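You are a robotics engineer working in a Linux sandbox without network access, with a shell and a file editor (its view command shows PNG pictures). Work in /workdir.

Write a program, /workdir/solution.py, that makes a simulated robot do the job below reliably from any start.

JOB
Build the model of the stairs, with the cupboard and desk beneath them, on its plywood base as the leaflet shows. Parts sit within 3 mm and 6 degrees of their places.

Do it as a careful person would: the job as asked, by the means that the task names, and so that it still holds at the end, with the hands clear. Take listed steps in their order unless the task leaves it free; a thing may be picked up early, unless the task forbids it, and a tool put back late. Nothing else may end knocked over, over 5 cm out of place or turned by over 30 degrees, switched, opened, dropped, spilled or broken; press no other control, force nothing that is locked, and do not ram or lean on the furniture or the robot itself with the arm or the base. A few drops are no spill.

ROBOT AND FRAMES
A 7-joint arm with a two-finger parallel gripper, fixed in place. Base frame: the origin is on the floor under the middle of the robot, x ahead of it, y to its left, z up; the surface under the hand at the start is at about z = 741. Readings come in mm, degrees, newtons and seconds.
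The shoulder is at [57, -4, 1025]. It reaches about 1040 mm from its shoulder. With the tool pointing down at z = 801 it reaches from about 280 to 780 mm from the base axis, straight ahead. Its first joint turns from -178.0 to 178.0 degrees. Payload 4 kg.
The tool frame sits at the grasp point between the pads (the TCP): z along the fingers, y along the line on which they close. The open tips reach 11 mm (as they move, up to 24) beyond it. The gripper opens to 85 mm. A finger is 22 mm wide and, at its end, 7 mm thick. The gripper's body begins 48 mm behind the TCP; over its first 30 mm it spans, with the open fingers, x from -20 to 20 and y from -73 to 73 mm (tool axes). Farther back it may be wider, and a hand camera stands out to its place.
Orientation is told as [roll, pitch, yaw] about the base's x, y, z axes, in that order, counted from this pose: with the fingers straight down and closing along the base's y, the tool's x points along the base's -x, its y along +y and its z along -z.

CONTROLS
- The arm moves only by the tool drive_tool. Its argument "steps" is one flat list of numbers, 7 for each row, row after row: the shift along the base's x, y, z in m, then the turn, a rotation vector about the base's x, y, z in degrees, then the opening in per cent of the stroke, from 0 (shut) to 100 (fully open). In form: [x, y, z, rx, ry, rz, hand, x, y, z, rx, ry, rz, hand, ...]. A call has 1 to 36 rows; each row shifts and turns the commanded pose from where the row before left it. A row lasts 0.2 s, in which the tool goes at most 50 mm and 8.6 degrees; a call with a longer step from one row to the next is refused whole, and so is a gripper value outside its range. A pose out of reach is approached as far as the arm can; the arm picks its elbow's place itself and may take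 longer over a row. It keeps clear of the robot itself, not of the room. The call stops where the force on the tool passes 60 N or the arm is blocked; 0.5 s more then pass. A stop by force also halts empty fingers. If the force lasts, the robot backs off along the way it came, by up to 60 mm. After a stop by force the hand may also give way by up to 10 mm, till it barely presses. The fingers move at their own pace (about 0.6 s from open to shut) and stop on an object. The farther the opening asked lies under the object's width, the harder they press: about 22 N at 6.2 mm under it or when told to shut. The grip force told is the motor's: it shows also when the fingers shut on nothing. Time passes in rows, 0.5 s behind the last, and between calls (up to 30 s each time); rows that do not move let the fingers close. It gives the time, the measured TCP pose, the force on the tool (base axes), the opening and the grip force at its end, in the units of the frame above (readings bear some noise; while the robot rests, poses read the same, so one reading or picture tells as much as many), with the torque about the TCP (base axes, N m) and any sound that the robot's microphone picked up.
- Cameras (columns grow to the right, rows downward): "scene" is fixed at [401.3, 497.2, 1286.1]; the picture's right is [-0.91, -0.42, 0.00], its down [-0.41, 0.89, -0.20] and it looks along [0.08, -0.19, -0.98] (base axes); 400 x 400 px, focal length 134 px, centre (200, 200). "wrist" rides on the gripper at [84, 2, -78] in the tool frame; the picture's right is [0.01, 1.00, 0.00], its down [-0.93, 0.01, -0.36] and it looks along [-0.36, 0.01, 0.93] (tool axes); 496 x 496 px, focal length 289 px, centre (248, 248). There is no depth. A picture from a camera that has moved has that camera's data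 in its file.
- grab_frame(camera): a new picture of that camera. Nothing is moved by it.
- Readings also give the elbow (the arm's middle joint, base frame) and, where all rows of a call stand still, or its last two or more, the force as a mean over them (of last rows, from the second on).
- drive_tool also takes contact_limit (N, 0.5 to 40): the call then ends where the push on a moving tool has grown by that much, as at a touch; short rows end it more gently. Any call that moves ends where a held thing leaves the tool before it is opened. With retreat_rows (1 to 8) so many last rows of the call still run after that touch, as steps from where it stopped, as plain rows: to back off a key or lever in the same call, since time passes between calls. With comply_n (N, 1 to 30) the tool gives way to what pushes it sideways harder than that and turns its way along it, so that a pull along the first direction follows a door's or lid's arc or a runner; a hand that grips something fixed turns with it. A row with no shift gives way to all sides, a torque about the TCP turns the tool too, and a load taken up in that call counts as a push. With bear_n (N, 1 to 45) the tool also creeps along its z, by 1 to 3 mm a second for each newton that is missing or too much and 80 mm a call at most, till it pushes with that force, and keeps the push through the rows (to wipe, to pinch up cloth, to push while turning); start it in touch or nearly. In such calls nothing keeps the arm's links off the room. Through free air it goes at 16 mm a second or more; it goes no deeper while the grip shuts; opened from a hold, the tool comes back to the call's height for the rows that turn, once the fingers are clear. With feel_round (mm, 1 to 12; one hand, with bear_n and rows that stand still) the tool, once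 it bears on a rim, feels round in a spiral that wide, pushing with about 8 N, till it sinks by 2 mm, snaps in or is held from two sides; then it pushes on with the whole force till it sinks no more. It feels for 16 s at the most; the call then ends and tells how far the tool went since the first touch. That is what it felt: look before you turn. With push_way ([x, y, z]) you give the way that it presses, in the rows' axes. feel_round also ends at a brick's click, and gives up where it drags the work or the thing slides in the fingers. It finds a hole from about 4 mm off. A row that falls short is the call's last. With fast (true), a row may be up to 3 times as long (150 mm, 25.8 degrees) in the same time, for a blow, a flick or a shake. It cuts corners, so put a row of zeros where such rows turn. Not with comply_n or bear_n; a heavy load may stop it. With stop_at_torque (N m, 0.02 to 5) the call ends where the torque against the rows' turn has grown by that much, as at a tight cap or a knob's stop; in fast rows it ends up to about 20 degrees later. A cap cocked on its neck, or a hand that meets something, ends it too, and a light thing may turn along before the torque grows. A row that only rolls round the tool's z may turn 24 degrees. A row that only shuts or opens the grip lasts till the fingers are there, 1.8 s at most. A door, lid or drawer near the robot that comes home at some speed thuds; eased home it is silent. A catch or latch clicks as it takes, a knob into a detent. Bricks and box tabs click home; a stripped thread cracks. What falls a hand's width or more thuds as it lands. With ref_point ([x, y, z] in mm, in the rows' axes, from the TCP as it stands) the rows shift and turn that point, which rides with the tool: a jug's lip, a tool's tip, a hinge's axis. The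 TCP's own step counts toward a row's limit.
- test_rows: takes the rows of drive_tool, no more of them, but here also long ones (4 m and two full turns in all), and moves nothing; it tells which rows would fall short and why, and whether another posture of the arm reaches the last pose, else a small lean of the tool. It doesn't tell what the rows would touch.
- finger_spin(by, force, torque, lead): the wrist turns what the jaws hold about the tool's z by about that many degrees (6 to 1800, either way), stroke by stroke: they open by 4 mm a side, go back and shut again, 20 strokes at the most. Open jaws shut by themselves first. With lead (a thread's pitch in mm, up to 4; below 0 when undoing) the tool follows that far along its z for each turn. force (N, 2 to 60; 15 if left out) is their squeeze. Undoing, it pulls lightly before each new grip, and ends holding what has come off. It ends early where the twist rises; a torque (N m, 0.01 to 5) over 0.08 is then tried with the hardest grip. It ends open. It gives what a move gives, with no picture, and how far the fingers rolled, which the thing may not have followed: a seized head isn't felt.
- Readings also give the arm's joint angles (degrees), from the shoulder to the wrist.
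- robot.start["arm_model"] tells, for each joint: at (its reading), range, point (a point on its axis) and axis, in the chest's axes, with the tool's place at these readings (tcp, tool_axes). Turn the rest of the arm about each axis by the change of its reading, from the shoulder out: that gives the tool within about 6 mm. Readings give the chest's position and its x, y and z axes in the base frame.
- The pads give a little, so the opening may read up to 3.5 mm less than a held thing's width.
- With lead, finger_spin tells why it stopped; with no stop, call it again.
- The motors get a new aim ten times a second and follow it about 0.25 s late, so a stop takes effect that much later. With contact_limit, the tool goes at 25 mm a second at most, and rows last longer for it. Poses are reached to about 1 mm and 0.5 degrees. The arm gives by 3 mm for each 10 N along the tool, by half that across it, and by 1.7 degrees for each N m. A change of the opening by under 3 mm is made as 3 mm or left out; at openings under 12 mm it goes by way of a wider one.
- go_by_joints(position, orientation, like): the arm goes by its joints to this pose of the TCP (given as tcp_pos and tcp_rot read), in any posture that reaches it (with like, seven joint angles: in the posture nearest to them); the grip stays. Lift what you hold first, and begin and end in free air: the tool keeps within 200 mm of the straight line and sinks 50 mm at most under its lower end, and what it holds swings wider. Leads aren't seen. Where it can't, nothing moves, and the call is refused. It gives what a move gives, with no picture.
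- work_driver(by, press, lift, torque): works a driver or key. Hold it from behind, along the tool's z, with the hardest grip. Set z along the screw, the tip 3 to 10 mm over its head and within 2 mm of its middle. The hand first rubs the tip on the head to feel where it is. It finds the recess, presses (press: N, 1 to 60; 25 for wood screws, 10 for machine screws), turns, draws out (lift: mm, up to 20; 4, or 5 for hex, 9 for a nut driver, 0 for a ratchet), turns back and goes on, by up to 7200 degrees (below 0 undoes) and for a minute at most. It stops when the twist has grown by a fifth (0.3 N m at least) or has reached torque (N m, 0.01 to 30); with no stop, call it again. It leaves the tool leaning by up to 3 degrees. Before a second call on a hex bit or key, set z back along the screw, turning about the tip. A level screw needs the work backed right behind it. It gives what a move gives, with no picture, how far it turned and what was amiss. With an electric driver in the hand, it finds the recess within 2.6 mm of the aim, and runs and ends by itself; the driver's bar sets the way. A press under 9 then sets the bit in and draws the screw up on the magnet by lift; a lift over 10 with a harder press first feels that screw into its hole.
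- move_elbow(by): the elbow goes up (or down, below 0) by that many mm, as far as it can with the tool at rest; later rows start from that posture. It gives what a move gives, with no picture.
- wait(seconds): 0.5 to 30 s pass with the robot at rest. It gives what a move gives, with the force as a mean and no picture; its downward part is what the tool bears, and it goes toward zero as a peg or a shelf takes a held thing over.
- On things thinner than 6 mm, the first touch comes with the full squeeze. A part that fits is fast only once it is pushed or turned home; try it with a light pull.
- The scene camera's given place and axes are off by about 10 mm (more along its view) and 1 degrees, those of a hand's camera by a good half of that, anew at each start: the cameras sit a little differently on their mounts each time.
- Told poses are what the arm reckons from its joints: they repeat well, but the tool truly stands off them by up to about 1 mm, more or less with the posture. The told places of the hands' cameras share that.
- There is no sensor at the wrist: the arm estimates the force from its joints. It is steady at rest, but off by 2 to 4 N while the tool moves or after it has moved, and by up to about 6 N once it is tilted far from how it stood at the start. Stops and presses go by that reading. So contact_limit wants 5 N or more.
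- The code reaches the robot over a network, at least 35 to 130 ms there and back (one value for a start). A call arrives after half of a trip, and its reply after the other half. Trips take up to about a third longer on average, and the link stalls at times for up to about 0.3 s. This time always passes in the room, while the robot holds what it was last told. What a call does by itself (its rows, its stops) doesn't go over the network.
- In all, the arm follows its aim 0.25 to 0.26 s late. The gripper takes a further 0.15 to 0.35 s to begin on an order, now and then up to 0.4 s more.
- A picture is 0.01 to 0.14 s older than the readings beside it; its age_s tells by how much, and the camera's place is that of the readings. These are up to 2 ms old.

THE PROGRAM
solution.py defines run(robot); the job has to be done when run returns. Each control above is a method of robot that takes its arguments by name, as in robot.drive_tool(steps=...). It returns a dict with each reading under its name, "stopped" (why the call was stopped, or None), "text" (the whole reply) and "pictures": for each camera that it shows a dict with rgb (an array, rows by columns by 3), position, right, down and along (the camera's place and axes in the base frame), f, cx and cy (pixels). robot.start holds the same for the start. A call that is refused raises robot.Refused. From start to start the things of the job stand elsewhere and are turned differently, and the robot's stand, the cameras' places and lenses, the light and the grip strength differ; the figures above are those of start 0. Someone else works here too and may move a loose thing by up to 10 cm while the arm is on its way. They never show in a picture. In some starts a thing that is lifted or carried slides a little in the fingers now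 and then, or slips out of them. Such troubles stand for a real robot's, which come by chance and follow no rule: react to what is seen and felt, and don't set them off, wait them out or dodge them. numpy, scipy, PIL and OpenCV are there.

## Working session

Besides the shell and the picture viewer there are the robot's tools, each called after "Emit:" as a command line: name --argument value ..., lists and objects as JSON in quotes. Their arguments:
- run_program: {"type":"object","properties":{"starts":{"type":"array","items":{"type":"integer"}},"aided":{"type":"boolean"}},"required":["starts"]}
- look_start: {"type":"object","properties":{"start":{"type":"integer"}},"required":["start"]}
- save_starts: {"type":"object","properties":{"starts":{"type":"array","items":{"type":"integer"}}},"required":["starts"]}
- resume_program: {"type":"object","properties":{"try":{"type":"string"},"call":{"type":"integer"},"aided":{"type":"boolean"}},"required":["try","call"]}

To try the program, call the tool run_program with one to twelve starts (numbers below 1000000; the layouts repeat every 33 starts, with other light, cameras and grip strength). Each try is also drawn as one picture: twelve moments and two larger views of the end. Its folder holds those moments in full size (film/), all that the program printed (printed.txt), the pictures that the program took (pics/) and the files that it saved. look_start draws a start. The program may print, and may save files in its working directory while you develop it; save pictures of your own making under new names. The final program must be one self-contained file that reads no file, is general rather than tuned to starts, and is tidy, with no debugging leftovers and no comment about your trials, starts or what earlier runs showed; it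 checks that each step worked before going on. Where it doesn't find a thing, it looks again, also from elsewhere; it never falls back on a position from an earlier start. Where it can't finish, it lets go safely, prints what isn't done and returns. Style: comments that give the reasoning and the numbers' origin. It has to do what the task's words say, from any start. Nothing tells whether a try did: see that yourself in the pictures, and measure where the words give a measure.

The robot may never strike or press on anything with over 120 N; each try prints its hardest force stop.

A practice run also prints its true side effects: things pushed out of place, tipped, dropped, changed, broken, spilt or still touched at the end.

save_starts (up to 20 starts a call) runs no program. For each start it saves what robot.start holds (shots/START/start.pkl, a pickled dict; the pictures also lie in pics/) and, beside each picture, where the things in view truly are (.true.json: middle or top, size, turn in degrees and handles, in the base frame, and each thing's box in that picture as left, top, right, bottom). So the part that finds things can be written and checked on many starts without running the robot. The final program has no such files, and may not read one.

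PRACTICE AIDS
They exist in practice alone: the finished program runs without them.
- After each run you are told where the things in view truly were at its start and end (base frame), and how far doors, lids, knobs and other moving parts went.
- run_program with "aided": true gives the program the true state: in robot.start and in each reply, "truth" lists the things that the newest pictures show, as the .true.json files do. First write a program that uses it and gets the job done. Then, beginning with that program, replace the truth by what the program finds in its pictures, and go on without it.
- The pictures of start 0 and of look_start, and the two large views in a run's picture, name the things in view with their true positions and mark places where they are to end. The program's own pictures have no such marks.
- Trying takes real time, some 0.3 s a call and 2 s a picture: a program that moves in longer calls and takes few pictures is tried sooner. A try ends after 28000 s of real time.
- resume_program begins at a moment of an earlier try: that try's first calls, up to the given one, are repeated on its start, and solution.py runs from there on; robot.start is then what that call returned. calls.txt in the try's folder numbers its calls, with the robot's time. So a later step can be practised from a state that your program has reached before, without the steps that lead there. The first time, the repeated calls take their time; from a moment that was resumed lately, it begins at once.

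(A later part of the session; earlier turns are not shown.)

```bash
cd /workdir && cat src/80_hands.py
```

```text
# ----------------------------------------------------------------------------
# Taking parts.
# ----------------------------------------------------------------------------

Access = collections.namedtuple("Access", "cost twin opening stop", defaults=[None] * 3)
Plan = collections.namedtuple("Plan", "cost grip pick place")
Stop = collections.namedtuple("Stop", "cost release rest put")
NO_ACCESS = Access(np.inf)


def best_plan(kind, picks, places):
    """The grip that best serves both for taking a part and for putting it down, or None."""
    best = Plan(np.inf, None, None, None)
    for k, grip in enumerate(kind.grips):
        if grip.cost + 1 < best.cost and grip.cost + picks(k).cost < best.cost:
            best = min(best, Plan(grip.cost + picks(k).cost + places(k).cost, grip, picks(k), places(k)),
                       key=lambda plan: plan.cost)
    return best if best.grip else None


class Picker(Finder):

    def access(self, room, T, kind, grip, sides=()):
        """The best way for the hand to hold a part at pose T by a grip, and to come or go with open fingers."""
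        options = []
        for k, twin in enumerate(kind.twins):
            tool = T @ twin @ grip.pose
            # The tips may skim the mat: the arm gives way by a millimetre for 2 N.
            if norm(wrist_of(tool)) > LONGEST or room.height(apply(tool, finger_cloud(grip.width))) < -1.2:
                continue
            spare = min(slack(tool), slack(shift(z=kind.entry + 22) @ tool), slack(tool @ shift(z=-35)))
            if spare > 0:
                off_side = min((abs(wrap(bearing(tool[:2, 0]) - self.heading(s))) for s in sides), default=0)
                j5, _, j7 = np.abs(posture(tool)[0][4:])
                awkward = angle_between(tool[:3, 2], -EZ) / 60 + ramp(j5, 80, 120) + j7 / 300 + ramp(spare, 20, 0)
                reversed_ = k > 0 and kind.shape.flat_sided
                options.append((awkward + off_side / 60 + 1.2 * reversed_ + self.tries[id(grip)] ** 2 / 4, twin, tool))
        best = NO_ACCESS
        for cost, twin, tool in sorted(options, key=lambda option: option[0]):
            way = [tool @ shift(z=-back) for back in (0, 12, 24, 40)]
            if cost < best.cost and room.gap(apply(tool, finger_cloud(grip.width))) > 0.2 and all(
                    room.arm_gap(U) > 0 for U in way[::3]):
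                for play in (8, 5, 3):
                    opening = grip.width + 2 * play
                    gap = min(play, *(room.gap(apply(U, finger_cloud(opening))) for U in way))
                    if room.height(apply(tool, finger_cloud(opening))) > -1.5 and gap > 0.5:
                        best = min(best, Access(cost + 4 / (gap + 0.5), twin, opening), key=lambda a: a.cost)
        return best

    def holds(self, part, T, room=None, sides=()):
        """The access to a part at pose T, as a function of the grip's number."""
        room = room or self.room([part])
        return functools.cache(lambda k: self.access(room, T, part.kind, part.kind.grips[k], sides))

    def final_holds(self, part):
        holds = self.holds(part, self.base @ part.place @ part.release, sides=part.kind.camera)
        return lambda k: NO_ACCESS if part.kind.grips[k].rough else holds(k)

    def grip_cost(self, part, T, onward, room=None):
        """How hard it would be to pick a part up at pose T by a grip that gets it further."""
        plan = best_plan(part.kind, self.holds(part, T, room), onward)
        return plan.cost if plan else np.inf

    def least_support(self, part):
        """How much of its outline has to show for a part to count as seen. After each failure less: it may just be faint."""
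        return part.kind.clear * max(0.66 - 0.06 * self.tries.total(), 0.33)

    def remeasure(self, part, views):
        """Refine a resting part's pose. The newest view alone has to bear it out: the part may have been moved."""
        kind, shape, blockers = part.kind, part.shape, self.blockers([part])

        def scored(start):
            T = fit(shape, start, views, [4, 4, len(views), 1, 1, 4], blockers=blockers).pose
            return fit(shape, T, views[-1:], [0.3] * 6, blockers=blockers, reaches=(1.5,)).support, T
        score, T = scored(part.pose)
        note(" remeasure", views[-1].id, score, ps(inv(self.base) @ T))
        mark(views[-1], shape, T)
        if len(views) == 1:
            starts = [T] + [pose(d * way) @ part.pose for d in (7, 14) for way in circle(0, 0, 0, 1, 8)
                            if score < 0.8 * kind.clear]
            starts += [start @ kind.decoy for start in starts if kind.decoy is not None]
            better, U = max(map(scored, starts), key=lambda s: s[0])
            if better > max(score + 0.05, 0.65 * kind.clear):
                note(" better", better, ps(inv(self.base) @ U))
                part.pose = U
                raise Replan(f"the {kind.name} lies a little otherwise than it seemed to")
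        if score < self.least_support(part):
            raise Trouble(f"the {kind.name} is not where it was")
        part.pose = T

    def pick(self, part, plan):
        arm, grip, self.handled = self.arm, plan.grip, part
        part.pose = part.pose @ plan.pick.twin
        self.tries[id(grip)] += 1
        note("pick", part.kind.name, plan.cost, grip.cost, plan.pick.cost, plan.place.cost, plan.pick.opening, plan.place.opening, ps(grip.pose))

        # The camera on its way in cannot tell depth from a shift along the pads; a look from the side can.
        tool = part.pose @ grip.pose
        side = bearing(tool[:2, 0]) - np.copysign(80, posture(tool)[0][6])
        views = [self.look_at(apply(part.pose, part.shape.centre), 130 + part.shape.radius, side, 35, part)]
        self.remeasure(part, views)
        overlap = tip_reach(grip.width) - apply(inv(grip.pose), part.shape.cloud)[:, 2].min()
        back = shift(z=-min(overlap, 25) - 12)
        arm.set_grip(plan.pick.opening)
        self.travel(part.pose @ grip.pose @ back)
        views.append(arm.view())
        self.remeasure(part, views)

        tool = part.pose @ grip.pose
        arrived = arm.drive([tool @ back] + straight(tool @ back, tool, 5), contact_limit=8)
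        note(" at", ps(inv(tool) @ arm.tool), arm.force)
        if arrived or norm((arm.tool - tool)[:3, 3]) < 2:
            arm.pinch(grip.width)
            if arm.finger_force < 12:         # it has turned to a narrower way across
                arm.pinch(arm.opening)
        note(" shut", arm.opening, ps(inv(tool) @ arm.tool), arm.force, arm.finger_force, arm.grip)
        if not max(grip.width - 4.5, arm.grip + 1.5) < arm.opening < grip.width + 2.5:
            self.withdraw(plan.pick.opening)
            raise Trouble(f"the fingers did not close on the {part.kind.name}")
        self.held, self.taken = part, (part.pose, plan.pick.opening)
        self.in_hand = self.gripped = inv(grip.pose)

    def carry(self, T):
        """Lift the part that has just been gripped, see that it has come along, and bring it to pose T."""
        arm, gripped, lifted = self.arm, self.gripped, shift(z=24) @ self.arm.aim
        corners = self.low_route(lifted, T @ inv(gripped))
        arm.glide(straight(arm.aim, lifted, 6))
        self.measure_held()
        goal = T @ inv(self.in_hand)
        self.travel(goal, corners[:-1] + [goal] if corners and self.gripped is gripped else None)

    def measure_held(self):
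        """See how the part sits in the hand. The pads fix it across their faces, but it may slide down and turn."""
        self.check_hold()
        view, shape, blockers = self.arm.view(), self.held.shape, self.blockers([self.held])
        pads = view.tool @ shift(z=tip_reach(view.opening) - 10)
        before, down = inv(pads) @ view.tool @ self.gripped, unit(-pads[2, :3] * (1, 0, 1))

        def slid(found):
            slide = inv(pads) @ found.pose @ inv(before)
            return norm(slide[:3, 3]) + norm(turn_between(np.eye(4), slide))

        def tried(slide, start):
            return fit(shape, pads @ slide @ inv(pads) @ start, [view], [0.5, 0.4, 0.6, 0.5, 0.8, 0.4], pads, blockers,
                       (4, 2.5, 1.5, 1.5))
        drops, asides = [pose(d * down) for d in range(0, 16, 3)], [pose(d * np.cross(EY, down)) for d in range(-6, 7, 3)]
        turns, cants = [turn(a * EY) for a in range(-12, 13, 3)], [turn(a * EX) for a in range(-12, 13, 3)]
        found = tried(np.eye(4), pads @ before)
        rounds = [[A @ B for A in shifts for B in twists if not np.allclose(A, B)] for shifts, twists in
                  ((drops, turns), (asides, turns[2:-2]), ([inv(drops[1])] + drops[:2], cants))]
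        if self.held.kind is RAILS:       # it is seen edge on, so a shift and a turn together can look like neither
            rounds = [drops + turns]
        for slides in rounds:
            # Edges behind the part bear out many a pose by chance, so a slide has to be seen clearly.
            found = max([found] + [tried(slide, found.pose) for slide in slides],
                        key=lambda f: f.support - 0.03 * np.sqrt(slid(f)))
        note(" held", view.id, found.support, int(found.count), ps(inv(pads) @ found.pose @ inv(before)), view.opening, against(view, self.held, found.pose))
        mark(view, self.held.shape, found.pose)
        if found.support < 0.85 * self.least_support(self.held):
            raise Trouble(f"the {self.held.kind.name} has turned in the fingers")
        self.in_hand = inv(view.tool) @ found.pose
        if slid(found) > 2:
            self.gripped = self.in_hand
        return view

    def withdraw(self, opening):
        """Open the fingers and draw them off the part."""
        arm, (_, across, along) = self.arm, abs(self.arm.aim[2, :3])
        end = arm.aim @ shift(z=-35)
        arm.set_grip(opening)
        # A finger that lies under the part would take it along. So the hand opens on as that finger gains room.
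        for _ in range(4 if across > 0.6 else 0):
            arm.drive([arm.aim @ shift(z=-2.5)])
            arm.set_grip(arm.grip + max(5 * along / across, 3.2))
        arm.glide(straight(arm.aim, end, 9))

    def let_go(self, opening):
        arm, part = self.arm, self.held
        part.pose, self.held = arm.tool @ self.in_hand, None
        arm.drive([pose(arm.tool[:3, 3], arm.aim[:3, :3])])      # the arm stops pushing before the fingers part
        self.withdraw(opening)

    def set_down(self, T, opening):
        """Lower the held part to a pose till it touches, and let go."""
        arm = self.arm
        self.travel(shift(z=30) @ T @ inv(self.in_hand))
        with contextlib.suppress(Trouble):
            self.measure_held()
        if self.held is not None:
            tool = T @ inv(self.in_hand)
            arm.drive(straight(shift(z=20) @ tool, shift(z=-6) @ tool, 2), contact_limit=5)
            note(" down", ps(inv(tool) @ arm.tool), arm.force, bool(arm.stopped), "J", np.round(arm.joints), arm.elbow)
            self.let_go(opening)

    def put_back(self):
        """Let go of the held part where it cannot fall: where it was taken, or else on whatever is under it."""
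        arm = self.arm
        with contextlib.suppress(Trouble):
            self.set_down(*self.taken)
        if self.held is not None:
            arm.drive(straight(arm.aim, shift(z=self.top[2, 3] - arm.aim[2, 3]) @ arm.aim, 4), contact_limit=6)
            self.let_go(self.taken[1])

    def settled(self, shape, level):
        """How a part comes to rest on mat, racks and base, from a pose on the mat that may cut through them."""
        points = apply(inv(self.base) @ level, np.vstack([shape.cloud, shape.skin, shape.edges[:, 0]]))
        ground = np.full(len(points), -BASE_THICK)
        for bar in (bar for fixed in RACKS + [BASE] for bar in fixed.opaque):
            over = bar.distance(points * (1, 1, 0) + (1 - BASE_THICK) * EZ) < -0.7
            ground[over] = np.maximum(ground[over], bar.corners[:, 2].max())
        centre = apply(inv(self.base) @ level, shape.balance)
        arms = np.c_[np.ones(len(points)), (points - centre)[:, :2]]
        tips = [(-0.5, 0.5) if shape.flat_sided else (0, 0)] * 2
        lift, dx, dy = linprog([1, 0, 0], -arms, points[:, 2] - ground, bounds=[(None, None)] + tips).x
        return self.base @ shift(z=lift) @ turn(np.degrees([dy, -dx, 0]), centre) @ inv(self.base) @ level

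    def clearances(self, things):
        """A function that tells, for places (x, y) in the model frame, how far it is to the things or the bench's edge."""
        corner, cell = np.array([MAT_X[0], MAT_Y[0]]), 3
        bare = np.zeros((np.ptp(MAT_Y) // cell, np.ptp(MAT_X) // cell), np.uint8)
        bare[8:-8, 1:-1] = 1
        for shape, T in things:
            for solid in shape.solids:
                corners = (apply(inv(self.top) @ T, solid.corners)[:, :2] - corner) / cell
                cv2.fillConvexPoly(bare, cv2.convexHull(corners.round().astype(np.int32)), 0)
        distances = cell * cv2.distanceTransform(bare, cv2.DIST_L2, 5)
        return lambda places: sample(distances, (places - corner) / cell)

    def free_spots(self, part, rest, things, count):
        """For each heading, `count` places on the mat clear of the things, for a part lying as in `rest`; the best first.

        A good one is roomy, within easy reach, off the bench's edge, and on the part's way to the model.
        """
        spots = np.array(list(itertools.product(range(-500, 501, 10), range(-170, 220, 10), [0])))
        places, clearance, found = apply(self.top, spots), self.clearances(things), []
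        drawbacks = (norm(places - part.pose[:3, 3]) / 150 + norm(spots) / 300 + 2 * ramp(spots[:, 1], -90, -170)
                     + (norm((places - SHOULDER)[:, :2]) / 100 - 5.2) ** 2)
        for R in (turn(yaw * EZ) for yaw in range(0, 360, 15)):
            free = clearance((spots[:, None] + apply(R @ rest, part.shape.wire[::2, 0]))[..., :2]).min(1)
            cost = drawbacks + 25 / np.maximum(free - 6, 1e-3) + norm(turn_between(part.pose, self.top @ R @ rest)) / 180
            for _ in range(count):
                n = cost.argmin()
                if cost[n] < 25:
                    found.append((cost[n], self.top @ pose(spots[n]) @ R))
                cost[norm(spots - spots[n]) < 90] = np.inf
        return [T for _, T in sorted(found, key=lambda option: option[0])]

    def stopovers(self, part):
        """Places to put a part down for a new grip, the best first: (pose at release, pose at rest)."""
        kind, shape = part.kind, part.shape
        if kind is RAILS:
            # On the emptied ladder the hand can lean far enough to stand the rail up. Its bar
            # rights itself from 43 degrees, so the hand need not lie down all the way. It rolls 5 mm then.
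            for roll, skew, y in itertools.product((33, 36, 39), (0, 15, -15, 30, -30, 45, -45), (-10, 20, -40, 50, -70)):
                for side, sign in itertools.product((0, 180), (-1, 1)):
                    T = self.top @ shift(301, y, 15) @ turn((side + skew) * EZ)
                    yield T @ shift(z=1.8) @ turn(sign * roll * EX) @ inv(RAIL_AXES), T @ shift(y=5 * sign) @ inv(RAIL_AXES)
        for k, (release, rest) in enumerate(kind.layings):
            for T in self.free_spots(part, rest, self.blockers([part]), 2 if k > 1 else 4):
                yield T @ release, T @ rest
        for face in kind.faces[1:] if kind in STRINGS else ():      # these may lie across a rack
            for T in self.free_spots(part, face, self.things([part]) + [(POST_RACK, self.base)], 3):
                rest = self.settled(shape, T @ face)
                if all(norm(turn_between(rest, self.settled(shape, pose(off) @ T @ face))) < 2 for off in circle(0, 0, 0, 6, 4)):
                    yield rest, rest

    def prospects(self, part, suits=lambda T: True):
        """How a part that is held by a grip gets to its place: straight, or by way of 1, 2 or 3 stopovers that suit.

        A fallen part may need more than one, for each turns it by a quarter at most.
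        """
        room, prospects = self.room([part]), [self.final_holds(part)]
        stops = [Stop(k / 50, release, rest, self.holds(part, release, room))
                 for k, (release, rest) in enumerate(self.stopovers(part))]

        def by_a_stop(onward):
            @functools.cache
            def thence(n):
                cost = self.grip_cost(part, stops[n].rest, onward, room)
                return stops[n].cost + cost if cost < np.inf and suits(stops[n].rest) else np.inf

            @functools.cache
            def access(k):
                ways = (stop.put(k)._replace(cost=stop.put(k).cost + thence(n), stop=stop)
                        for n, stop in enumerate(stops) if stop.put(k).cost < np.inf and thence(n) < np.inf)
                return min(itertools.islice(ways, 8), key=lambda way: way.cost, default=NO_ACCESS)
            return access
        for _ in range(3):
            prospects.append(by_a_stop(prospects[-1]))
        return prospects

    def any_prospect(self, part):
        prospects = self.prospects(part)
        return lambda k: next((onward(k) for onward in prospects if onward(k).cost < np.inf), NO_ACCESS)

    def regrip(self, part, suits=lambda T: True):
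        """Move a part to a pose that suits and that brings it nearer to being fitted. False if there is no way."""
        here = self.holds(part, part.pose)
        for onward in self.prospects(part, suits)[1:]:
            plan = best_plan(part.kind, here, onward)
            if plan:
                release = plan.place.stop.release @ plan.place.twin
                note("stopover", plan.cost, ps(inv(self.base) @ release))
                self.pick(part, plan)
                self.carry(shift(z=30) @ release)
                self.set_down(release, plan.place.opening)
                part.pose = plan.place.stop.rest
                return True
        return False

    def clear_way(self, part):
        """Set aside one of the one or two loose parts that keep the hand from this one. False if that would not help."""
        def frees(others, T=None):
            """With the first of the others at pose T and the rest gone."""
            obstacles = self.room([part, *others]).obstacles + ([] if T is None else [(others[0].shape, T)])
            return self.grip_cost(part, part.pose, onward, Room(obstacles, self.top)) < np.inf
        onward, loose = self.any_prospect(part), [p for p in self.parts if not p.fitted and p.pose is not None]
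        near = [p for p in loose if p is not part and norm((p.pose - part.pose)[:3, 3]) < p.shape.radius + 250]
        for count in (1, 2) if frees(near) else ():
            for others in itertools.permutations(near, count):
                if frees(others) and self.regrip(others[0], functools.partial(frees, others)):
                    return True
        return False
```

```bash
cd /workdir && cat src/50_arm.py src/60_bench.py
```

```text
# ----------------------------------------------------------------------------
# The arm. Its lengths and joint ranges are those of robot.start["arm_model"].
# ----------------------------------------------------------------------------

SHOULDER = np.array([60.0, 0.0, 1025.0])
UPPER_ARM, FOREARM, HAND = 421.0, 314.4, 309.5
LONGEST, SHORTEST = 716.0, 275.0       # shoulder to wrist, with the elbow well off both its stops
STROKE = 85.0
FINGERS_DOWN = turn(180 * EX)


def hand_axes(heading, lean=0.0):
    """Fingers down and the camera's side towards `heading`; then leant over to that side."""
    return turn(heading * EZ) @ turn(lean * EY) @ FINGERS_DOWN


def wrist_of(T):
    return apply(T, -HAND * EZ) - SHOULDER


def posture(T):
    """The joint angles, and the elbow's place, that give a pose with the elbow straight up."""
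    wrist = wrist_of(T)
    d = np.clip(norm(wrist), UPPER_ARM - FOREARM + 1, UPPER_ARM + FOREARM - 1)
    at_shoulder, at_wrist = (np.degrees(np.arccos((a * a + d * d - b * b) / (2 * a * d)))
                             for a, b in ((UPPER_ARM, FOREARM), (FOREARM, UPPER_ARM)))
    j1, j2, j4 = bearing(wrist), angle_between(wrist, EZ) - at_shoulder, at_shoulder + at_wrist
    upper = turn(j1 * EZ) @ turn(j2 * EY)
    M = inv(upper @ turn(j4 * EY)) @ T
    joints = [j1, j2, 0.0, j4, -bearing(M[:2, 2]), angle_between(M[:3, 2], EZ), bearing(M[2, :2])]
    return joints, SHOULDER + UPPER_ARM * upper[:3, 2]


def slack(T):
    """How far a pose lies inside the arm's reach, in mm or degrees; below 0 it is outside."""
    wrist = wrist_of(T)
    reach = min(LONGEST - norm(wrist), norm(wrist) - SHORTEST, norm(wrist[:2]) - 170)
    if reach < 0:
        return reach
    j5, j6, j7 = posture(T)[0][4:]
    return min(reach, 150 - abs(j5), 113 - j6, j6 - 15, 172 - abs(j7))


def within_reach(T):
    """The pose, drawn in or pushed out at its height till the wrist can be there."""
    wrist = wrist_of(T)
    near, far = (np.sqrt(max(d ** 2 - wrist[2] ** 2, 170 ** 2)) for d in (SHORTEST, LONGEST))
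    return shift(*(unit(wrist[:2]) * np.clip(norm(wrist[:2]), near, far) - wrist[:2])) @ T


def blend(A, B, share):
    return pose(A[:3, 3] + share * (B - A)[:3, 3], (turn(share * turn_between(A, B)) @ A)[:3, :3])


def straight(A, B, step):
    """Poses from A to B that are `step` mm apart; a degree counts as 5 mm."""
    n = int(max(norm((B - A)[:3, 3]), 5 * norm(turn_between(A, B))) / step) + 1
    return [blend(A, B, (k + 1) / n) for k in range(n)]


def swing(A, B, step):
    """Like straight, but round the shoulder, and never turning the hand through its last joint's stop."""
    def split(T):
        out = T[:3, 3] - SHOULDER
        radial = turn(-bearing(out) * EZ) @ T
        tilt = turn_onto(-EZ, radial[:3, 2])
        j7 = posture(T)[0][6]
        return np.r_[norm(out[:2]), out[2], bearing(out), j7 + wrap(bearing((turn(-tilt) @ radial)[:2, 0]) - j7), tilt]

    def join(q):
        return pose(SHOULDER) @ turn(q[2] * EZ) @ shift(q[0], 0, q[1]) @ turn(q[4:]) @ hand_axes(q[3])
    a, b = split(A), split(B)
    d = b - a
    length = max(norm([d[0], d[1], np.radians(d[2]) * max(a[0], b[0])]), 5 * (abs(d[2] + d[3]) + norm(d[4:])))
    n = int(length / step) + 1
    return [within_reach(join(a + d * (k + 1) / n)) for k in range(n)]


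class Arm:
    """The robot's controls. Rows are steps from the commanded pose, which is tracked here as `aim`."""

    def __init__(self, robot):
        self.robot, self.mount, self.strength, self.blocked = robot, np.eye(4), None, False
        self.note(robot.start)
        self.aim, self.grip = self.tool, min(self.opening, STROKE)
        self.camera = inv(self.tool) @ View(self.picture("wrist")).told

    def note(self, reply):
        turned = Rotation.from_euler("xyz", reply["tcp_rot"], degrees=True).as_matrix()
        self.tool = pose(reply["tcp_pos"], turned @ np.diag([-1.0, 1.0, -1.0]))
        self.opening, self.force = reply["opening"], np.array(reply["force"])
        self.finger_force = reply["finger_force"]
        self.joints, self.elbow, self.stopped = reply["joint angles"], np.array(reply["elbow"]), reply["stopped"]

    def picture(self, camera):
        return self.robot.grab_frame(camera=camera)["pictures"][camera]

    def view(self):
        view = View(self.picture("wrist"), self.mount, opening=self.opening)
        self.tool = view.tool = view.told @ inv(self.camera)    # the camera's axes are told with more digits
        return view

    def drive(self, path, **options):
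        """Go through the poses, a row each where the limits allow. False if the arm was stopped on the way."""
        rows = []
        for goal in path:
            for T in straight(self.aim, goal, 42):
                rows.append([*(T - self.aim)[:3, 3] / 1000, *turn_between(self.aim, T), 100 * self.grip / STROKE])
                self.aim = T
        for first in range(0, len(rows), 36):
            self.note(self.robot.drive_tool(steps=np.ravel(rows[first:first + 36]).tolist(), **options))
            if self.stopped:
                self.aim = self.tool
                return False
        return True

    def glide(self, path):
        """Drive through free air and come to rest.

        There the tool lands within some tenths of a millimetre of its aim, which keeps the tracking true.
        """
        arrived = self.drive(path + path[-1:])
        lost = norm((self.tool - self.aim)[:3, 3]) > 2.5 or norm(turn_between(self.aim, self.tool)) > 1.2
        self.blocked = lost and norm(self.force) > 12          # more than the force reading is ever off by
        if not self.blocked:
            self.aim = blend(self.aim, self.tool, 1.0 if lost else 0.3)
        return arrived and not lost

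    def unfold(self):
        """Go high over the bench and into the posture that the reach tests reckon with.

        The arm may start in another, and its wrist may turn over when the hand has been in line with the forearm.
        """
        self.glide(swing(self.aim, shift(z=max(SHOULDER[2] + 70 - self.aim[2, 3], 0)) @ self.aim, 40))
        azimuth = bearing(self.tool[:3, 3] - SHOULDER)
        for height, radius, aside in itertools.product((70, 150), (400, 480), (0, -30, 30, -60, 60)):
            T = pose(SHOULDER) @ turn((azimuth + aside) * EZ) @ shift(radius, 0, height) @ hand_axes(0)
            with contextlib.suppress(self.robot.Refused):
                self.note(self.robot.go_by_joints(position=T[:3, 3].tolist(), like=list(map(float, posture(T)[0])),
                                                  orientation=[0.0, 0.0, float(wrap(azimuth + aside + 180))]))
                self.aim = self.tool
                return

        self.grip = float(np.clip(opening, 0, STROKE))
        self.drive([self.aim] * 3)

    def try_strength(self):
        """The motor's full force shows when the fingers shut on nothing."""
        self.set_grip(0)
        self.drive([self.aim])
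        self.strength = self.finger_force

    def pinch(self, width):
        """Close on a part with about 28 N: from a harder grip it would shoot away if it slipped.

        The force grows from nothing at 2 mm under the width to the full strength at 6.2 mm.
        """
        self.set_grip(width - 2 - 4.2 * min(28 / self.strength, 1.5))
        self.drive([self.aim])


# ----------------------------------------------------------------------------
# Moving among the things on the bench.
# ----------------------------------------------------------------------------

class Trouble(Exception):
    """A step did not work as planned."""


class Replan(Trouble):
    """A part lies otherwise than was thought, and its pose has been put right."""


class Stuck(Trouble):
    """There is no plan for a step."""


class Room:
    """Clearance tests against (shape, pose) obstacles and the bench top, whose pose is `top`."""

    ENOUGH = 20.0

    def __init__(self, obstacles, top):
        self.obstacles, self.level = obstacles, inv(top)[2]
        corners = [apply(T, shape.corners) for shape, T in obstacles]
        self.low = np.array([c.min(0) for c in corners]) - self.ENOUGH
        self.high = np.array([c.max(0) for c in corners]) + self.ENOUGH

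    def height(self, points):
        return (points @ self.level[:3]).min() + self.level[3]

    def gap(self, points):
        least = self.ENOUGH
        for k in np.flatnonzero(((self.low < points.max(0)) & (self.high > points.min(0))).all(1)):
            shape, T = self.obstacles[k]
            local = apply(inv(T), points)
            local = local[((local > shape.low - least) & (local < shape.high + least)).all(1)]
            if len(local):
                least = min(least, shape.distance(local).min())
        return least

    def arm_gap(self, T):
        """For the hand's body and the forearm. Their sizes are less sure, so 4 mm are taken off."""
        joints, elbow = posture(T)
        axis = along_line(wrist_of(T) + SHOULDER, elbow, 25)
        points = np.vstack([apply(T, HAND_BODY), apply(T @ turn(joints[6] * EZ), WRIST_LINK)]
                           + [axis + 52 * side for side in (EX, -EX, EY, -EY, EZ, -EZ)])
        return min(self.gap(points), self.height(points)) - 4

    def hand_gap(self, T, cloud):
        """For the whole arm, with `cloud` for the fingers and what they hold."""
        points = apply(T, cloud)
        return min(self.gap(points), self.height(points), self.arm_gap(T))


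class Mover:
    """Knows where things are and takes the hand from place to place without touching them."""

    def __init__(self, robot, parts):
        self.arm, self.parts = Arm(robot), parts
        self.base = self.leaflet = None
        self.held = self.in_hand = None      # the part between the fingers and its pose in the tool frame
        self.handled = None                  # the part that the hand last went for
        self.tries = collections.Counter()   # how often each grip has been tried on the part in work
        self.unknown = []                    # space that has not been looked at yet

    @property
    def top(self):
        return self.base @ shift(z=-BASE_THICK)

    def off_mat(self, T):
        """How far a place lies outside the part of the mat where things are safe to leave."""
        place = apply(inv(self.top), T[:3, 3])[:2]
        return norm(place - place.clip((MAT_X[0] + 40, MAT_Y[0] + 30), (MAT_X[1] - 40, MAT_Y[1] - 100)))

    def things(self, but=()):
        """The base, the leaflet and the parts at rest, as (shape, pose)."""
        found = [(BASE, self.base), (LEAFLET, self.leaflet)]
        found += [(p.shape, p.pose) for p in self.parts if p is not self.held and p not in but]
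        return [(shape, T) for shape, T in found if T is not None]

    def blockers(self, but=()):
        """All that may hide something from the hand's camera just now."""
        held = [] if self.held is None or self.held in but else [(self.held.shape, self.arm.tool @ self.in_hand)]
        return self.things(but) + held + [(rack, self.base) for rack in RACKS]

    def room(self, but=()):
        fixed = [(shape, self.base) for shape in RACKS + SURROUNDINGS + self.unknown]
        return Room(self.things(but) + fixed, self.top)

    def load(self):
        fingers = finger_cloud(round(self.arm.opening))
        return fingers if self.held is None else np.vstack([fingers, apply(self.in_hand, self.held.shape.cloud)])

    def passage(self, start, goal):
        """A test for the stretches of a way from start to goal.

        They have to leave 12 mm all round. Straight over an end, a narrow one may be as narrow as that end is.
        """
        room, cloud, least = self.room(), self.load(), min(slack(start), slack(goal), 0) - 3
        ends = np.array([start[:2, 3], goal[:2, 3]])
        gaps = np.minimum([room.hand_gap(T, cloud) - 1.5 for T in (start, goal)], 5)

        def margin(T):
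            off = norm(ends - T[:2, 3])
            return min(12, *np.maximum(gaps + off / 8, np.minimum(gaps + 0.6 * off, 7)))

        def free(A, B, narrow=True):
            return all(slack(T) > least and room.hand_gap(T, cloud) > (margin(T) if narrow else 12)
                       for T in swing(A, B, 10 if narrow else 14)[::-1])
        return free

    def route(self, goal, detours=False):
        """Up, across and down, as low as the room allows. None if there is no such way."""
        start, heights = self.arm.aim, self.top[2, 3] + np.arange(0, 480, 15)
        free = self.passage(start, goal)
        for height in heights[heights > min(start[2, 3], goal[2, 3]) - 15]:
            A, B = (within_reach(shift(z=max(height - T[2, 3], 0)) @ T) for T in (start, goal))
            if free(A, B, narrow=False):
                if free(start, A) and free(goal, B):
                    return [start, A, B, goal]
                break

        # Far out, the hand cannot rise much before it has come in. Grow ways from both ends till they meet.
        ways, line, random = ([[start]], [[goal]]), [start] + swing(start, goal, 40), np.random.default_rng(0)
        for _ in range(500 if detours else 0):
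            near = line[int(np.clip(random.uniform(-0.6, 1.6), 0, 1) * (len(line) - 1))]
            C = within_reach(shift(*random.normal(0, 60, 2), abs(random.normal(0, 130))) @ near)
            if free(C, C, narrow=False):
                for tree in ways:
                    nearest = sorted(tree, key=lambda way: norm((way[-1] - C)[:3, 3]) + 60 * len(way))[:4]
                    tree += itertools.islice((way + [C] for way in nearest if free(way[-1], C)), 1)
                if all(tree[-1][-1] is C for tree in ways):
                    return ways[0][-1] + ways[1][-1][-2::-1]
        return None

    def fall_risk(self, T):
        """How much harm it would do if the held part fell from the hand at pose T; 1 is a fall of no height."""
        shape, local = self.held.shape, inv(self.top) @ T @ self.in_hand
        place, fall = apply(local, shape.centre), apply(local, shape.corners)[:, 2].min()
        scatter = fall / 2 + (10 if shape.flat_sided else 60)
        to_model = norm(np.maximum(abs(place[:2]) - BASE.high[:2], 0))
        to_back = norm(np.maximum([abs(place[0]) - BASE.high[0], STRING_Y - place[1]], 0))      # behind the wall string
        to_reach = 740 - norm((apply(self.top, place) - SHOULDER)[:2])
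        distances = np.array([to_model, to_back, to_reach, place[1] - MAT_Y[0]])
        return 1 + fall / 30 + ramp(distances - scatter, np.array([30, 30, 50, 60]), -40) @ (6, 12, 10, 40)

    def low_route(self, start, goal):
        """The way on a grid along which a fall of the held part would do least harm (A* search), or None."""
        line, way = [start] + swing(start, goal, 10), (goal - start)[:3, 3] * (1, 1, 0)
        n, free = int(norm(way) / 40) + 1, self.passage(start, goal)
        grid = np.array([way / n, 35 * unit(np.cross(EZ, way)), 20 * EZ])
        steps = [(i, j, 0) for i in (-1, 0, 1) for j in (-1, 0, 1) if i or j] + [(0, 0, 1), (0, 0, -1)]

        @functools.cache
        def at(cell):
            T = pose(start[:3, 3] + cell @ grid, line[round(np.clip(cell[0] / n, 0, 1) * (len(line) - 1))][:3, :3])
            return T, self.fall_risk(T)

        def harm(path):
            return sum(norm((B - A)[:3, 3]) * np.mean([self.fall_risk(T) for T in [A] + swing(A, B, 30)])
                       for A, B in zip(path, path[1:]))

        def straightened(path):
            k = next(k for k in range(len(path) - 1, 0, -1) if k == 1 or
                     harm([path[0], path[k]]) < 1.05 * harm(path[:k + 1]) and free(path[0], path[k]))
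            return [path[0]] + (straightened(path[k:]) if k < len(path) - 1 else path[k:])
        queue, done = [(0.0, 0.0, [(0, 0, 0)])], set()
        while queue:
            _, cost, cells = heapq.heappop(queue)
            cell, (T, risk) = cells[-1], at(cells[-1])
            if cell in done or len(cells) > 1 and not free(at(cells[-2])[0], T):
                continue
            if cell[:2] == (n, 0) and abs(T[2, 3] - goal[2, 3] - 10) <= 10 and free(T, goal):
                return straightened([at(c)[0] for c in cells] + [goal])
            done.add(cell)
            for step in steps:
                i, j, k = near = tuple(np.add(cell, step))
                if -3 < i < n + 3 and abs(j) < 8 and k < 16 and near not in done:
                    total = cost + norm(step @ grid) * (risk + at(near)[1]) / 2
                    heapq.heappush(queue, (total + 6 * norm((at(near)[0] - goal)[:3, 3]), total, cells + [near]))
        return None

    def rise(self):
        """Take the empty hand up over the height of any loose part: straight up, unless something overhangs it."""
        arm, room, cloud = self.arm, self.room([self.handled]), self.load()
        lift = max(self.top[2, 3] + 210 - arm.aim[2, 3], 0)
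        ways = [swing(arm.aim, pose(lift * way) @ arm.aim, 25) for way in (EZ, -arm.aim[:3, 2], *circle(0, 0, 1, 0.6, 8))]
        arm.glide(max(ways, key=lambda way: min(2, *(room.hand_gap(T, cloud) for T in way))))

    def travel(self, goal, corners=None):
        arm = self.arm
        if self.room().hand_gap(goal, self.load()) < 0:
            raise Trouble("there is no room for the hand where it has to go")
        for _ in range(3):
            corners = corners or self.held and self.low_route(arm.aim, goal) or self.route(goal, detours=True)
            if self.held: note(" way", *[np.round(apply(inv(self.base) @ T @ self.in_hand, self.held.shape.centre)).astype(int) for T in corners or []])
            if corners is None:
                raise Trouble("there is no free way for the arm")
            path = [arm.aim]
            for A, B in zip(corners, corners[1:]):
                if not np.allclose(A, B):
                    leg = swing(A, B, 40 if self.held is None else 30)
                    path += leg + leg[-1:]        # a still row, or the lagging arm would cut the corner
            arrived = arm.glide(path[1:] or [goal])
            met = arm.blocked or "force" in str(arm.stopped)
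            if arm.blocked:
                arm.glide(path[:-6:-1])
            self.check_hold()
            if met:
                raise Trouble("the hand met something on its way")
            self.raise_elbow()
            if arrived:
                return
            note(" NOT ARRIVED", ps(inv(goal) @ arm.tool), arm.force, np.round(arm.joints))
            if self.held is None:
                self.rise()
                arm.unfold()
            corners = None
        raise Trouble("the arm does not get to its place")

    def check_hold(self):
        arm, part = self.arm, self.held
        if part is not None and (arm.opening < arm.grip + 1.5 or "left the tool" in str(arm.stopped)):
            part.pose, self.held = arm.tool @ self.in_hand, None
            raise Trouble(f"the {part.kind.name} slipped out of the fingers")

    def raise_elbow(self):
        """The elbow swings aside near a joint's stop and stays there; the reach tests want it up."""
        arm = self.arm
        sunk = posture(arm.tool)[1][2] - arm.elbow[2]
        if sunk > 25 and slack(arm.tool) > 20:
            with contextlib.suppress(arm.robot.Refused):
                arm.note(arm.robot.move_elbow(by=float(sunk)))

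    def look_at(self, point, distance, heading, slant=21.0, target=None):
        """A picture of a point, from as near to the wanted viewpoint as reach and room allow.

        The camera stands on the `heading` side and looks down `slant` off the vertical (21 with the fingers
        straight down). Viewpoints from which the `target` part is hidden are passed over.
        """
        if self.arm.joints[5] < 0 or abs(self.arm.joints[4]) > 110:      # the wrist has turned over, or is about to
            self.rise()
            self.arm.unfold()
        room, cloud = self.room(), np.vstack([self.load(), finger_cloud(STROKE)])
        blockers, camera = self.things([target]), self.arm.camera @ self.arm.mount
        sights = np.array([point]) if target is None else apply(target.pose, target.shape.skin[::5])
        choices = itertools.product(range(-180, 180, 20), (0, -10, -21, -35, -50, 12), (0, 30, 70, 120, 190))
        cost = {c: abs(c[0]) / 40 + abs(c[1]) / 12 + c[2] / 40 for c in choices}
        best = (np.inf, None)
        for choice in sorted(cost, key=cost.get):
            if cost[choice] >= best[0]:
                break
            T = hand_axes(heading + choice[0], slant + choice[1] - 21)
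            T = pose(point - apply(T @ camera, (distance + choice[2]) * EZ)) @ T
            if slack(T) > 2 and abs(posture(T)[0][4]) < 100 and room.hand_gap(T, cloud) > 13:
                hidden = np.mean(~in_sight(sights, (T @ camera)[:3, 3], blockers))
                if cost[choice] + 8 * hidden < best[0]:
                    corners = self.route(T)
                    best = (cost[choice] + 8 * hidden, corners) if corners else best
        if best[1] is None:
            raise Trouble("the camera cannot be brought there")
        self.travel(best[1][-1], best[1])
        if self.arm.grip < STROKE:        # open fingers hide least
            self.arm.set_grip(STROKE)
        return self.arm.view()
```

```bash
cd /workdir && cat src/70_finder.py; cat tools/e2.py tools/devlog.py tools/f.sh
```

```text
# ----------------------------------------------------------------------------
# Getting to know the bench: the base, the camera's mount, the leaflet, the parts.
# ----------------------------------------------------------------------------

BENCH_Z = 741.0        # as told, give or take a centimetre

# Till they have been found, parts as high as a string may stand anywhere round the base, and the leaflet behind it.
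UNSEEN = [Shape("white", [solid], spacing=100.0) for solid in (
    fitting(-360, 90, 380, 680, 170), fitting(350, 90, 360, 680, 115), fitting(0, -170, 340, 160, 115),
    Solid([(x, y, z - BASE_THICK) for x in (-380, 380) for y, z in ((70, 0), (220, 270), (430, 270), (430, 0))]))]


class Finder(Mover):

    def heading(self, angle):
        """A bearing in the model frame as a bearing in the robot's."""
        return bearing(self.base[:2, 0]) + angle

    def find_base(self):
        """With the hand's camera, from high above. The fixed camera tells where to look first."""
        guesses = [base_in(View(self.arm.picture("scene")))[1]]
        guesses += [turn(azimuth * EZ) @ shift(580, 0, BENCH_Z) @ turn(-90 * EZ) for azimuth in range(80, -60, -25)]
        self.arm.unfold()
        for self.base in guesses:
            spot = self.base[:3, 3]
            score, self.base = base_in(self.look_at(spot, 420, bearing(spot - SHOULDER), 5))
            note("base", score, ps(self.base))
            if score > 0.62:
                return
        raise Trouble("the plywood base cannot be found")

    def refit_base(self, views, freedom, mount_freedom, reaches=(6, 4, 2.5, 1.5, 1.5)):
        found = fit(BASE, self.base, views, freedom, pose(self.base[:3, 3]), self.things()[1:], reaches, mount_freedom)
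        self.base, self.arm.mount[:] = found.pose, self.arm.mount @ found.mount
        return found

    def calibrate(self):
        """The camera sits some 5 mm off its told place. Views of the base from all sides show by how much."""
        arm = self.arm
        views = [self.look_at(self.base[:3, 3], 310, self.heading(90))]
        self.refit_base(views, [8, 8, 8, 1e-4, 1e-4, 2], 1e-4, (10, 6, 4, 2.5, 1.5))
        for x, distance, angle, slant in ((0, 310, 220, 21), (-30, 290, 170, 5), (0, 300, -40, 21), (40, 240, 10, 40),
                                          (-50, 215, 0, 21), (60, 215, 90, 21), (55, 215, 180, 21)):
            views.append(self.look_at(apply(self.base, x * EX), distance, self.heading(angle), slant))
            self.refit_base(views, [5, 5, 5, 1e-4, 1e-4, 1], [5, 5, 5, 0.7, 0.7, 0.7], (14, 10, 6, 4, 2.5, 1.5))

        # Pictures tell the camera's height over the base, but only a touch tells the fingers'.
        arm.try_strength()
        arm.set_grip(13)
        above = self.base @ shift(45, -10, tip_reach(arm.grip) + 14) @ hand_axes(180)
        self.travel(above)
        if arm.drive(straight(above, shift(z=-24) @ above, 1.5), contact_limit=6):
            raise Trouble("the base is not where it seems to be")
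        error = shift(z=apply(inv(self.base) @ arm.tool, tip_reach(arm.opening) * EZ)[2])
        arm.glide([above])
        told = above @ arm.camera
        self.base, arm.mount[:] = error @ self.base, inv(told) @ error @ told @ arm.mount
        found = self.refit_base(views, [2, 2, 1e-4, 1e-4, 1e-4, 0.5], [2, 2, 2, 0.3, 0.3, 0.3])
        note("calibrated", arm.strength, found.support, error[2, 3], ps(self.base), ps(arm.mount))

    def overview(self):
        """Pictures of the whole mat from above, and closer ones from the side of the slender posts in their rack."""
        spots = [(x, -130) for x in (0, -220, -420)] + [(x, 110) for x in (-420, -220, 0, 200, 380)]
        spots = apply(self.top, [(x, y, 0) for x, y in spots + [(380, -130), (200, -130)]])
        posts = apply(self.base, POST_RACK.centre + [(-60, 0, 50), (60, 0, 50)])
        return ([self.look_at(spot, 340, bearing(spot - SHOULDER), 8) for spot in spots]
                + [self.look_at(spot, 210, self.heading(90), 35) for spot in posts])

    def find_leaflet(self, views):
        """The hand has to keep off the leaflet. Its lower corners are bright inside and dark outside."""
        rim = [(x, 0, 0, 1) for x in range(-195, 196, 39)] + [(210 * s, h, -s, 0) for s in (-1, 1) for h in (15, 35, 55)]
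        x, h, dx, dh = np.transpose(rim)
        sheet = shift(z=5.4) @ turn(60 * EX)
        inside, outside = (apply(sheet, np.c_[x + step * dx, h + step * dh, 0 * x]) for step in (6, -6))
        places = np.array(list(itertools.product(range(-200, 200, 5), range(70, 300, 4), [0])))
        scored = []
        for yaw in np.arange(-30, 30.1, 1.5):
            points = apply(self.top, apply(turn(yaw * EZ), np.array([inside, outside]))[:, None] + places[:, None])
            score = np.zeros(len(places))
            for view in views:
                uv = view.project(points)
                (a, a_free), (b, b_free) = ([sample(image, p) for image in (view.rgb[..., 1], view.free)] for p in uv)
                score += (np.log((a + 9.0) / (b + 9.0)).clip(-0.7, 0.7) * (a_free & b_free)).sum(1)
            scored.append((score.max(), self.top @ shift(*places[score.argmax()]) @ turn(yaw * EZ)))
        start = max(scored, key=lambda s: s[0])[1]
        found = fit(LEAFLET, start, views, [5, 5, 0.5, 0.3, 0.3, 2], pose(start[:3, 3]))
        note("leaflet", found.support, ps(inv(self.top) @ found.pose))
        self.leaflet = found.pose

    def blot_known(self, views):
        """The leaflet's drawings look like parts, and the handrail's rounded corners like a tread's edge."""
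        for view in views:
            view.unblot()
            view.blot_edges(self.blockers())
            for shape, T in self.things():
                if shape in (LEAFLET, RAIL):
                    view.blot_out(shape, T)

    def may_rest(self, shape, T, margin):
        """Whether a shape would touch something that can bear it, give or take the margin, and have the room."""
        bearers = Room([thing for thing in self.blockers() if thing[0] is not LEAFLET], self.top)
        points = apply(T, shape.cloud)
        height, off_bench = bearers.height(points), apply(inv(self.top) @ T, shape.centre)[1] < MAT_Y[0] - 10
        if off_bench or height < -margin or min(height, bearers.gap(points)) > margin or overlaps(shape, T, self.things()):
            return False
        # What cuts through a board is not freed by a small shift. An upright part may stand in a slot or a hole.
        boards = Room([thing for thing in bearers.obstacles if thing[0].flat_sided], self.top)
        return T[2, 2] > 0.9 or any(boards.gap(points + 0.7 * margin * unit(np.array(way))) > -0.7
                                    for way in itertools.product((0, 1, -1), repeat=3))

    def matches(self, survey, shape, rests, keep):
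        """(score, pose) for the places where a shape may lie as in one of the rests, the best first."""
        blockers, scored = self.blockers(), []
        for rest in rests:
            upright_post = not shape.flat_sided and rest[2, 2] > 0.9
            for T in survey.candidates(shape, rest, 0 if upright_post else 360, keep):
                if self.may_rest(shape, T, 12):
                    near = best_views(survey.views, shape, T, blockers)
                    scored += [rate(shape, T, near, blockers, tilted) for tilted in (False, True)]
        return sorted(scored, key=lambda s: -s[0])

    def find_parts(self, views):
        """Give poses to as many parts as the views show."""
        # Parts with more features go first, so that a plainer shape is not laid on them.
        survey = Survey(views, self.top, MAT_X, MAT_Y)
        for kind in (OPEN_STRINGS, WALL_STRINGS, CUPBOARDS, WELLS, RAILS, NEWELS, BALUSTERS, TREADS, LIDS, LEGS):
            self.blot_known(views)
            wanted = [p for p in self.parts if p.kind is kind]
            for score, T in self.matches(survey, kind.shape, kind.rests, len(wanted) + 6):
                if self.may_rest(kind.shape, T, 6):
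                    note("found" if wanted else "   next", kind.name, score, ps(inv(self.top) @ T))
                    if not wanted or score < min(0.45, 0.6 * kind.clear):
                        break
                    wanted.pop(0).pose = kind.nearest_twin(T, self.top @ kind.rests[0])

    def hunt(self, part, views, xs, ys):
        """The score and the pose of the best match for a part that may lie on any face, anywhere, or be propped up."""
        kind, shape, place = part.kind, part.shape, self.base @ part.place
        survey, blockers, best = Survey(views, self.top, xs, ys), self.blockers(), (0.0, None)
        self.blot_known(views)

        def lying(heights):
            return [shift(z=height) @ face for face in kind.faces for height in heights]

        def rounds():
            """By its edges, or at its place; level on the mat, a rack or the base; level on the model."""
            starts = Sketch(views, self.top, blockers).candidates(shape, 16)
            scored = [rate(shape, T, best_views(views, shape, T, blockers), blockers, True) for T in starts]
            yield distinct(shape, [s for s in scored if self.may_rest(shape, s[1], 8)], 3) + [place]
            yield distinct(shape, self.matches(survey, shape, kind.rests + lying((0, 9, 18)), 3), 4)
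            model = Survey(views, self.top, *np.transpose([BASE.low - 60, BASE.high + 60])[:2])
            yield distinct(shape, self.matches(model, shape, lying(range(30, 180, 13)), 2), 3)
        for starts in rounds():
            for start in starts:
                score, T = polish(shape, start, best_views(views, shape, start, blockers), blockers)
                if score > best[0] and (norm((T - place)[:3, 3]) < 9 or self.may_rest(shape, T, 4)):
                    best = score, T
            note(" stage", best[0])
            if best[0] > 0.82 * kind.clear:
                break
        note(" hunt", [view.id for view in views], best[0], best[1] is not None and ps(inv(self.top) @ best[1]))
        if best[1] is not None:
            for view in views: mark(view, shape, best[1])
        return best

    def look_round(self, spot, distance):
        return [self.look_at(spot, distance, bearing(spot - SHOULDER) + side, 25) for side in (-80, 0, 80)]

    def look_model_over(self):
        """Pictures of the model from its open sides."""
        return [self.look_at(apply(self.base, (x, -20, z)), 270, self.heading(angle), slant) for x, z, angle, slant in
                ((-50, 70, -140, 50), (40, 50, -100, 65), (60, 50, -30, 65), (50, 170, -60, 45))]

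    def refresh(self, views, xs, ys):
        """A part that falls or is pushed may shift its loose neighbours. Follow those that the views show."""
        for part in [p for p in self.parts if p.pose is not None and not p.fitted]:
            was, part.pose = part.pose, None
            self.blot_known(views)
            if sum(view.shows(apply(was, part.shape.skin), self.blockers()).mean() for view in views) > 1.5:
                score, T = rate(part.shape, was, views, self.blockers(), True)
                if score < 0.6 * part.kind.clear:
                    score, T = self.hunt(part, views, xs, ys)
                if score > 0.75 * part.kind.clear and norm(apply(T - was, part.shape.centre)) > 2:
                    note("refreshed", part.kind.name, score, ps(inv(self.top) @ was), ps(inv(self.top) @ T))
                    was = part.kind.nearest_twin(T, was)
            part.pose = was

    def find_again(self, part):
        """Look round the place where a part was last, and failing that everywhere. A close look has to confirm it."""
        def patch(spot, half):
            return [(middle - half, middle + half) for middle in apply(inv(self.top), spot)[:2]]
        self.rise()
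        last, part.pose, part.fitted, views, best = part.pose, None, False, [], (0.0, None)
        for nearby in (True, False, False)[last is None:]:
            if nearby:
                spot = apply(self.top, apply(inv(self.top) @ last, part.shape.centre) * (1, 1, 0))
                views, area = self.look_round(spot, 320), patch(spot, 220)
                self.refresh(views, *area)
            elif len(views) < 10:
                views, area = views + self.look_model_over() + self.overview(), (MAT_X, MAT_Y)
            score, T = self.hunt(part, views, *area)
            if score > 0.3:
                spot = apply(T, part.shape.centre)
                views += self.look_round(spot, 150 + part.shape.radius)
                best = max(best, self.hunt(part, views[-3:], *patch(spot, part.shape.radius + 30)), key=lambda s: s[0])
            if best[0] > 0.75 * part.kind.clear:
                break
        if best[0] < 0.62 * part.kind.clear:
            raise Stuck(f"the {part.kind.name} cannot be found")
        part.pose = part.kind.nearest_twin(best[1], self.top if last is None else last)


def base_in(view):
    """The score and the pose of the best match for the whole base in one picture. Its open side faces the robot."""
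    survey = Survey([view], shift(z=BENCH_Z), (0, 850), (-600, 800))
    starts = [T @ turn(half * EZ) for T in survey.candidates(BASE, shift(z=BASE_THICK), 360, 5) for half in (0, 180)]
    fits = [fit(BASE, T @ shift(x, 0, z), [view], [9, 9, 10, 1e-4, 1e-4, 3], reaches=(4, 3, 2, 1.5, 1.5))
            for T in starts if apply(inv(T), SHOULDER)[1] < 0 for x in (-8, 0, 8) for z in (-15, 0, 15)]
    scores = [f.support * colour_match(BASE, f.pose, [view], enough=0.4) * view.shows(apply(f.pose, BASE.skin)).mean()
              for f in fits]
    return max(scores), fits[np.argmax(scores)].pose


def rate(shape, T, views, blockers, tilted):
    """Fit a shape and score it by its edges and its colour. A free tilt flatters the fit, so it costs a little."""
    tilt = 5 if tilted else 0.2
    found = fit(shape, T, views, [3, 3, 3, tilt, tilt, 4], None, blockers, (4, 3, 2, 1.5, 1.5))
    colour = colour_match(shape, found.pose, views, blockers, 0.6)
    return found.support * colour * ramp(found.count, 0, 60) - 0.03 * tilted, found.pose


def polish(shape, T, views, blockers):
    """Like rate, from a rough start: turn, tip and shift the shape for as long as that betters its score."""
    best, gain = rate(shape, T, views, blockers, True), 1.0
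    while gain > 0.01:
        score, T = best
        centre = apply(T, shape.centre)
        moves = [(turn(yaw * EZ, centre), False) for yaw in (0, 180)]
        moves += [(turn(roll * T[:3, :3] @ shape.long_axis, centre), True) for roll in range(30, 360, 30) if shape.flat_sided]
        moves += [(turn(angle * axis, centre), True) for angle in (12, 28) for axis in circle(0, 0, 0, 1, 6)]
        moves += [(pose(step * axis), True) for step in (-7, 7) for axis in T[:3, :3].T]
        best = max([best] + [rate(shape, M @ T, views, blockers, tilted) for M, tilted in moves], key=lambda s: s[0])
        gain = best[0] - score
    return best


def overlaps(shape, T, things):
    """Whether a shape would reach into one of the things, or lie under it."""
    points = apply(T, shape.skin[::2])
    inside = np.any([other.distance(apply(inv(U), points)) < -0.7 for other, U in things], 0)
    same = any(norm(apply(U, other.centre) - apply(T, shape.centre)) < 12 for other, U in things)
    return same or inside.mean() > 0.12 or in_sight(points, points[0] + 1e3 * EZ, things).mean() < 0.3


def best_views(views, shape, T, blockers):
    """The four views that show most of a shape, the best last."""
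    points = apply(T, shape.skin[::4])
    return sorted(views, key=lambda view: view.shows(points, blockers).mean() / norm(view.eye - points.mean(0)))[-4:]


_prepare=Builder.prepare;_run=run;_B=Builder
def run(robot):
    global Builder
    b=begin(robot);Builder=lambda *a:b
    if RESUME: b.prepare=lambda:None
    try: _run(b.arm.robot)
    except Exception: note(traceback.format_exc());print(traceback.format_exc()[-300:])
    checkpoint(b,'end');finish(b)


# ---- DEV ----
import pickle, time, traceback, os, base64
np.set_printoptions(precision=2,suppress=True,linewidth=200)
LOG=[];CHECK={};RESUME=None
class Spy:
    def __init__(s,r): s.r=r; s.n=0; s.start=r.start; s.Refused=r.Refused; s.last=r.start; s.truth=None
    def __getattr__(s,k):
        f=getattr(s.r,k)
        def g(**kw):
            s.n+=1
            try: o=f(**kw)
            except s.r.Refused as e: note('REFUSED',k,e); s.n-=1; raise
            if o.get('truth') is not None: s.truth=o['truth']
            if k!='grab_frame':
                s.last=o
                extra=[l for l in o['text'].split('\n') if l.split(':')[0] not in('t','tcp_pos','tcp_rot','force','torque','opening','finger_force','joint angles','elbow','chest position','chest axes') and not l.startswith(('joints allow','stops so far')) and 'as much as was asked' not in l and 'mean' not in l[:30] and l.strip()]
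                if extra or k!='drive_tool': note(f'  [{s.n}]',k,' / '.join(extra)[:300].replace('out of reach, approached as far as the arm can:','OOR'),[int(x) for x in o['joint angles']])
            return o
        return g
_view=Arm.view
def _logged(self):
    v=_view(self); v.id=len(LOG); v.truth=self.robot.truth
    LOG.append(dict(jpg=cv2.imencode('.jpg',v.rgb,[1,93,cv2.IMWRITE_JPEG_SAMPLING_FACTOR,cv2.IMWRITE_JPEG_SAMPLING_FACTOR_444])[1],f=v.f,told=v.told,tool=v.tool,opening=v.opening,call=self.robot.n,truth=self.robot.truth))
    return v
Arm.view=_logged
def checkpoint(b,name):
    a=b.arm;CHECK[name]=dict(call=a.robot.n,aim=a.aim,grip=a.grip,strength=a.strength,camera=a.camera,mount=a.mount.copy(),parts=[(p.pose,p.fitted) for p in b.parts],held=b.parts.index(b.held) if b.held else None,
        own={k:(tuple(v) if isinstance(v,Grip) else v) for k,v in vars(b).items() if k not in('arm','parts','held','unknown','handled','tries','prepare')})
    note('== checkpoint',name,'call',a.robot.n,'t',a.robot.last['t'],'real',int(time.time()-T0))
def begin(robot):
    global T0;T0=time.time()
    robot=Spy(robot)
    if not RESUME: return Builder(robot,leaflet_steps())
    c=pickle.loads(base64.b64decode(RESUME));robot.n=c['call'];robot.start=robot.wait(seconds=.5)
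    b=Builder(robot,leaflet_steps());restore(b,c);return b
def restore(b,c):
    a=b.arm;a.aim,a.grip,a.camera,a.mount=c['aim'],c['grip'],c['camera'],c['mount'];vars(b).update(c['own']);a.strength=c.get('strength',50)
    for p,(T,f) in zip(b.parts,c['parts']): p.pose,p.fitted=T,f
    b.held=None if c['held'] is None else b.parts[c['held']];b.unknown=[]
def finish(b):
    open('notes.txt','w').write('\n'.join(NOTES)+'\n')
    pickle.dump(dict(log=LOG,base=b.base,mount=b.arm.mount,marks=MARKS,check=CHECK),open('log.pkl','wb'))
#!/bin/sh
# f.sh RUN FROM TO N
sed -n "/== checkpoint $2 /,/== checkpoint $3 /p" /workdir/runs/$1/notes.txt | grep -v "^ stage\|^ sight\|^REVIEW\|^ at \|^ way\|stops so far" | sed 's/ call.*//;s/drive_tool the tool went since the first touch://' | cut -c1-135 | head -$4
```

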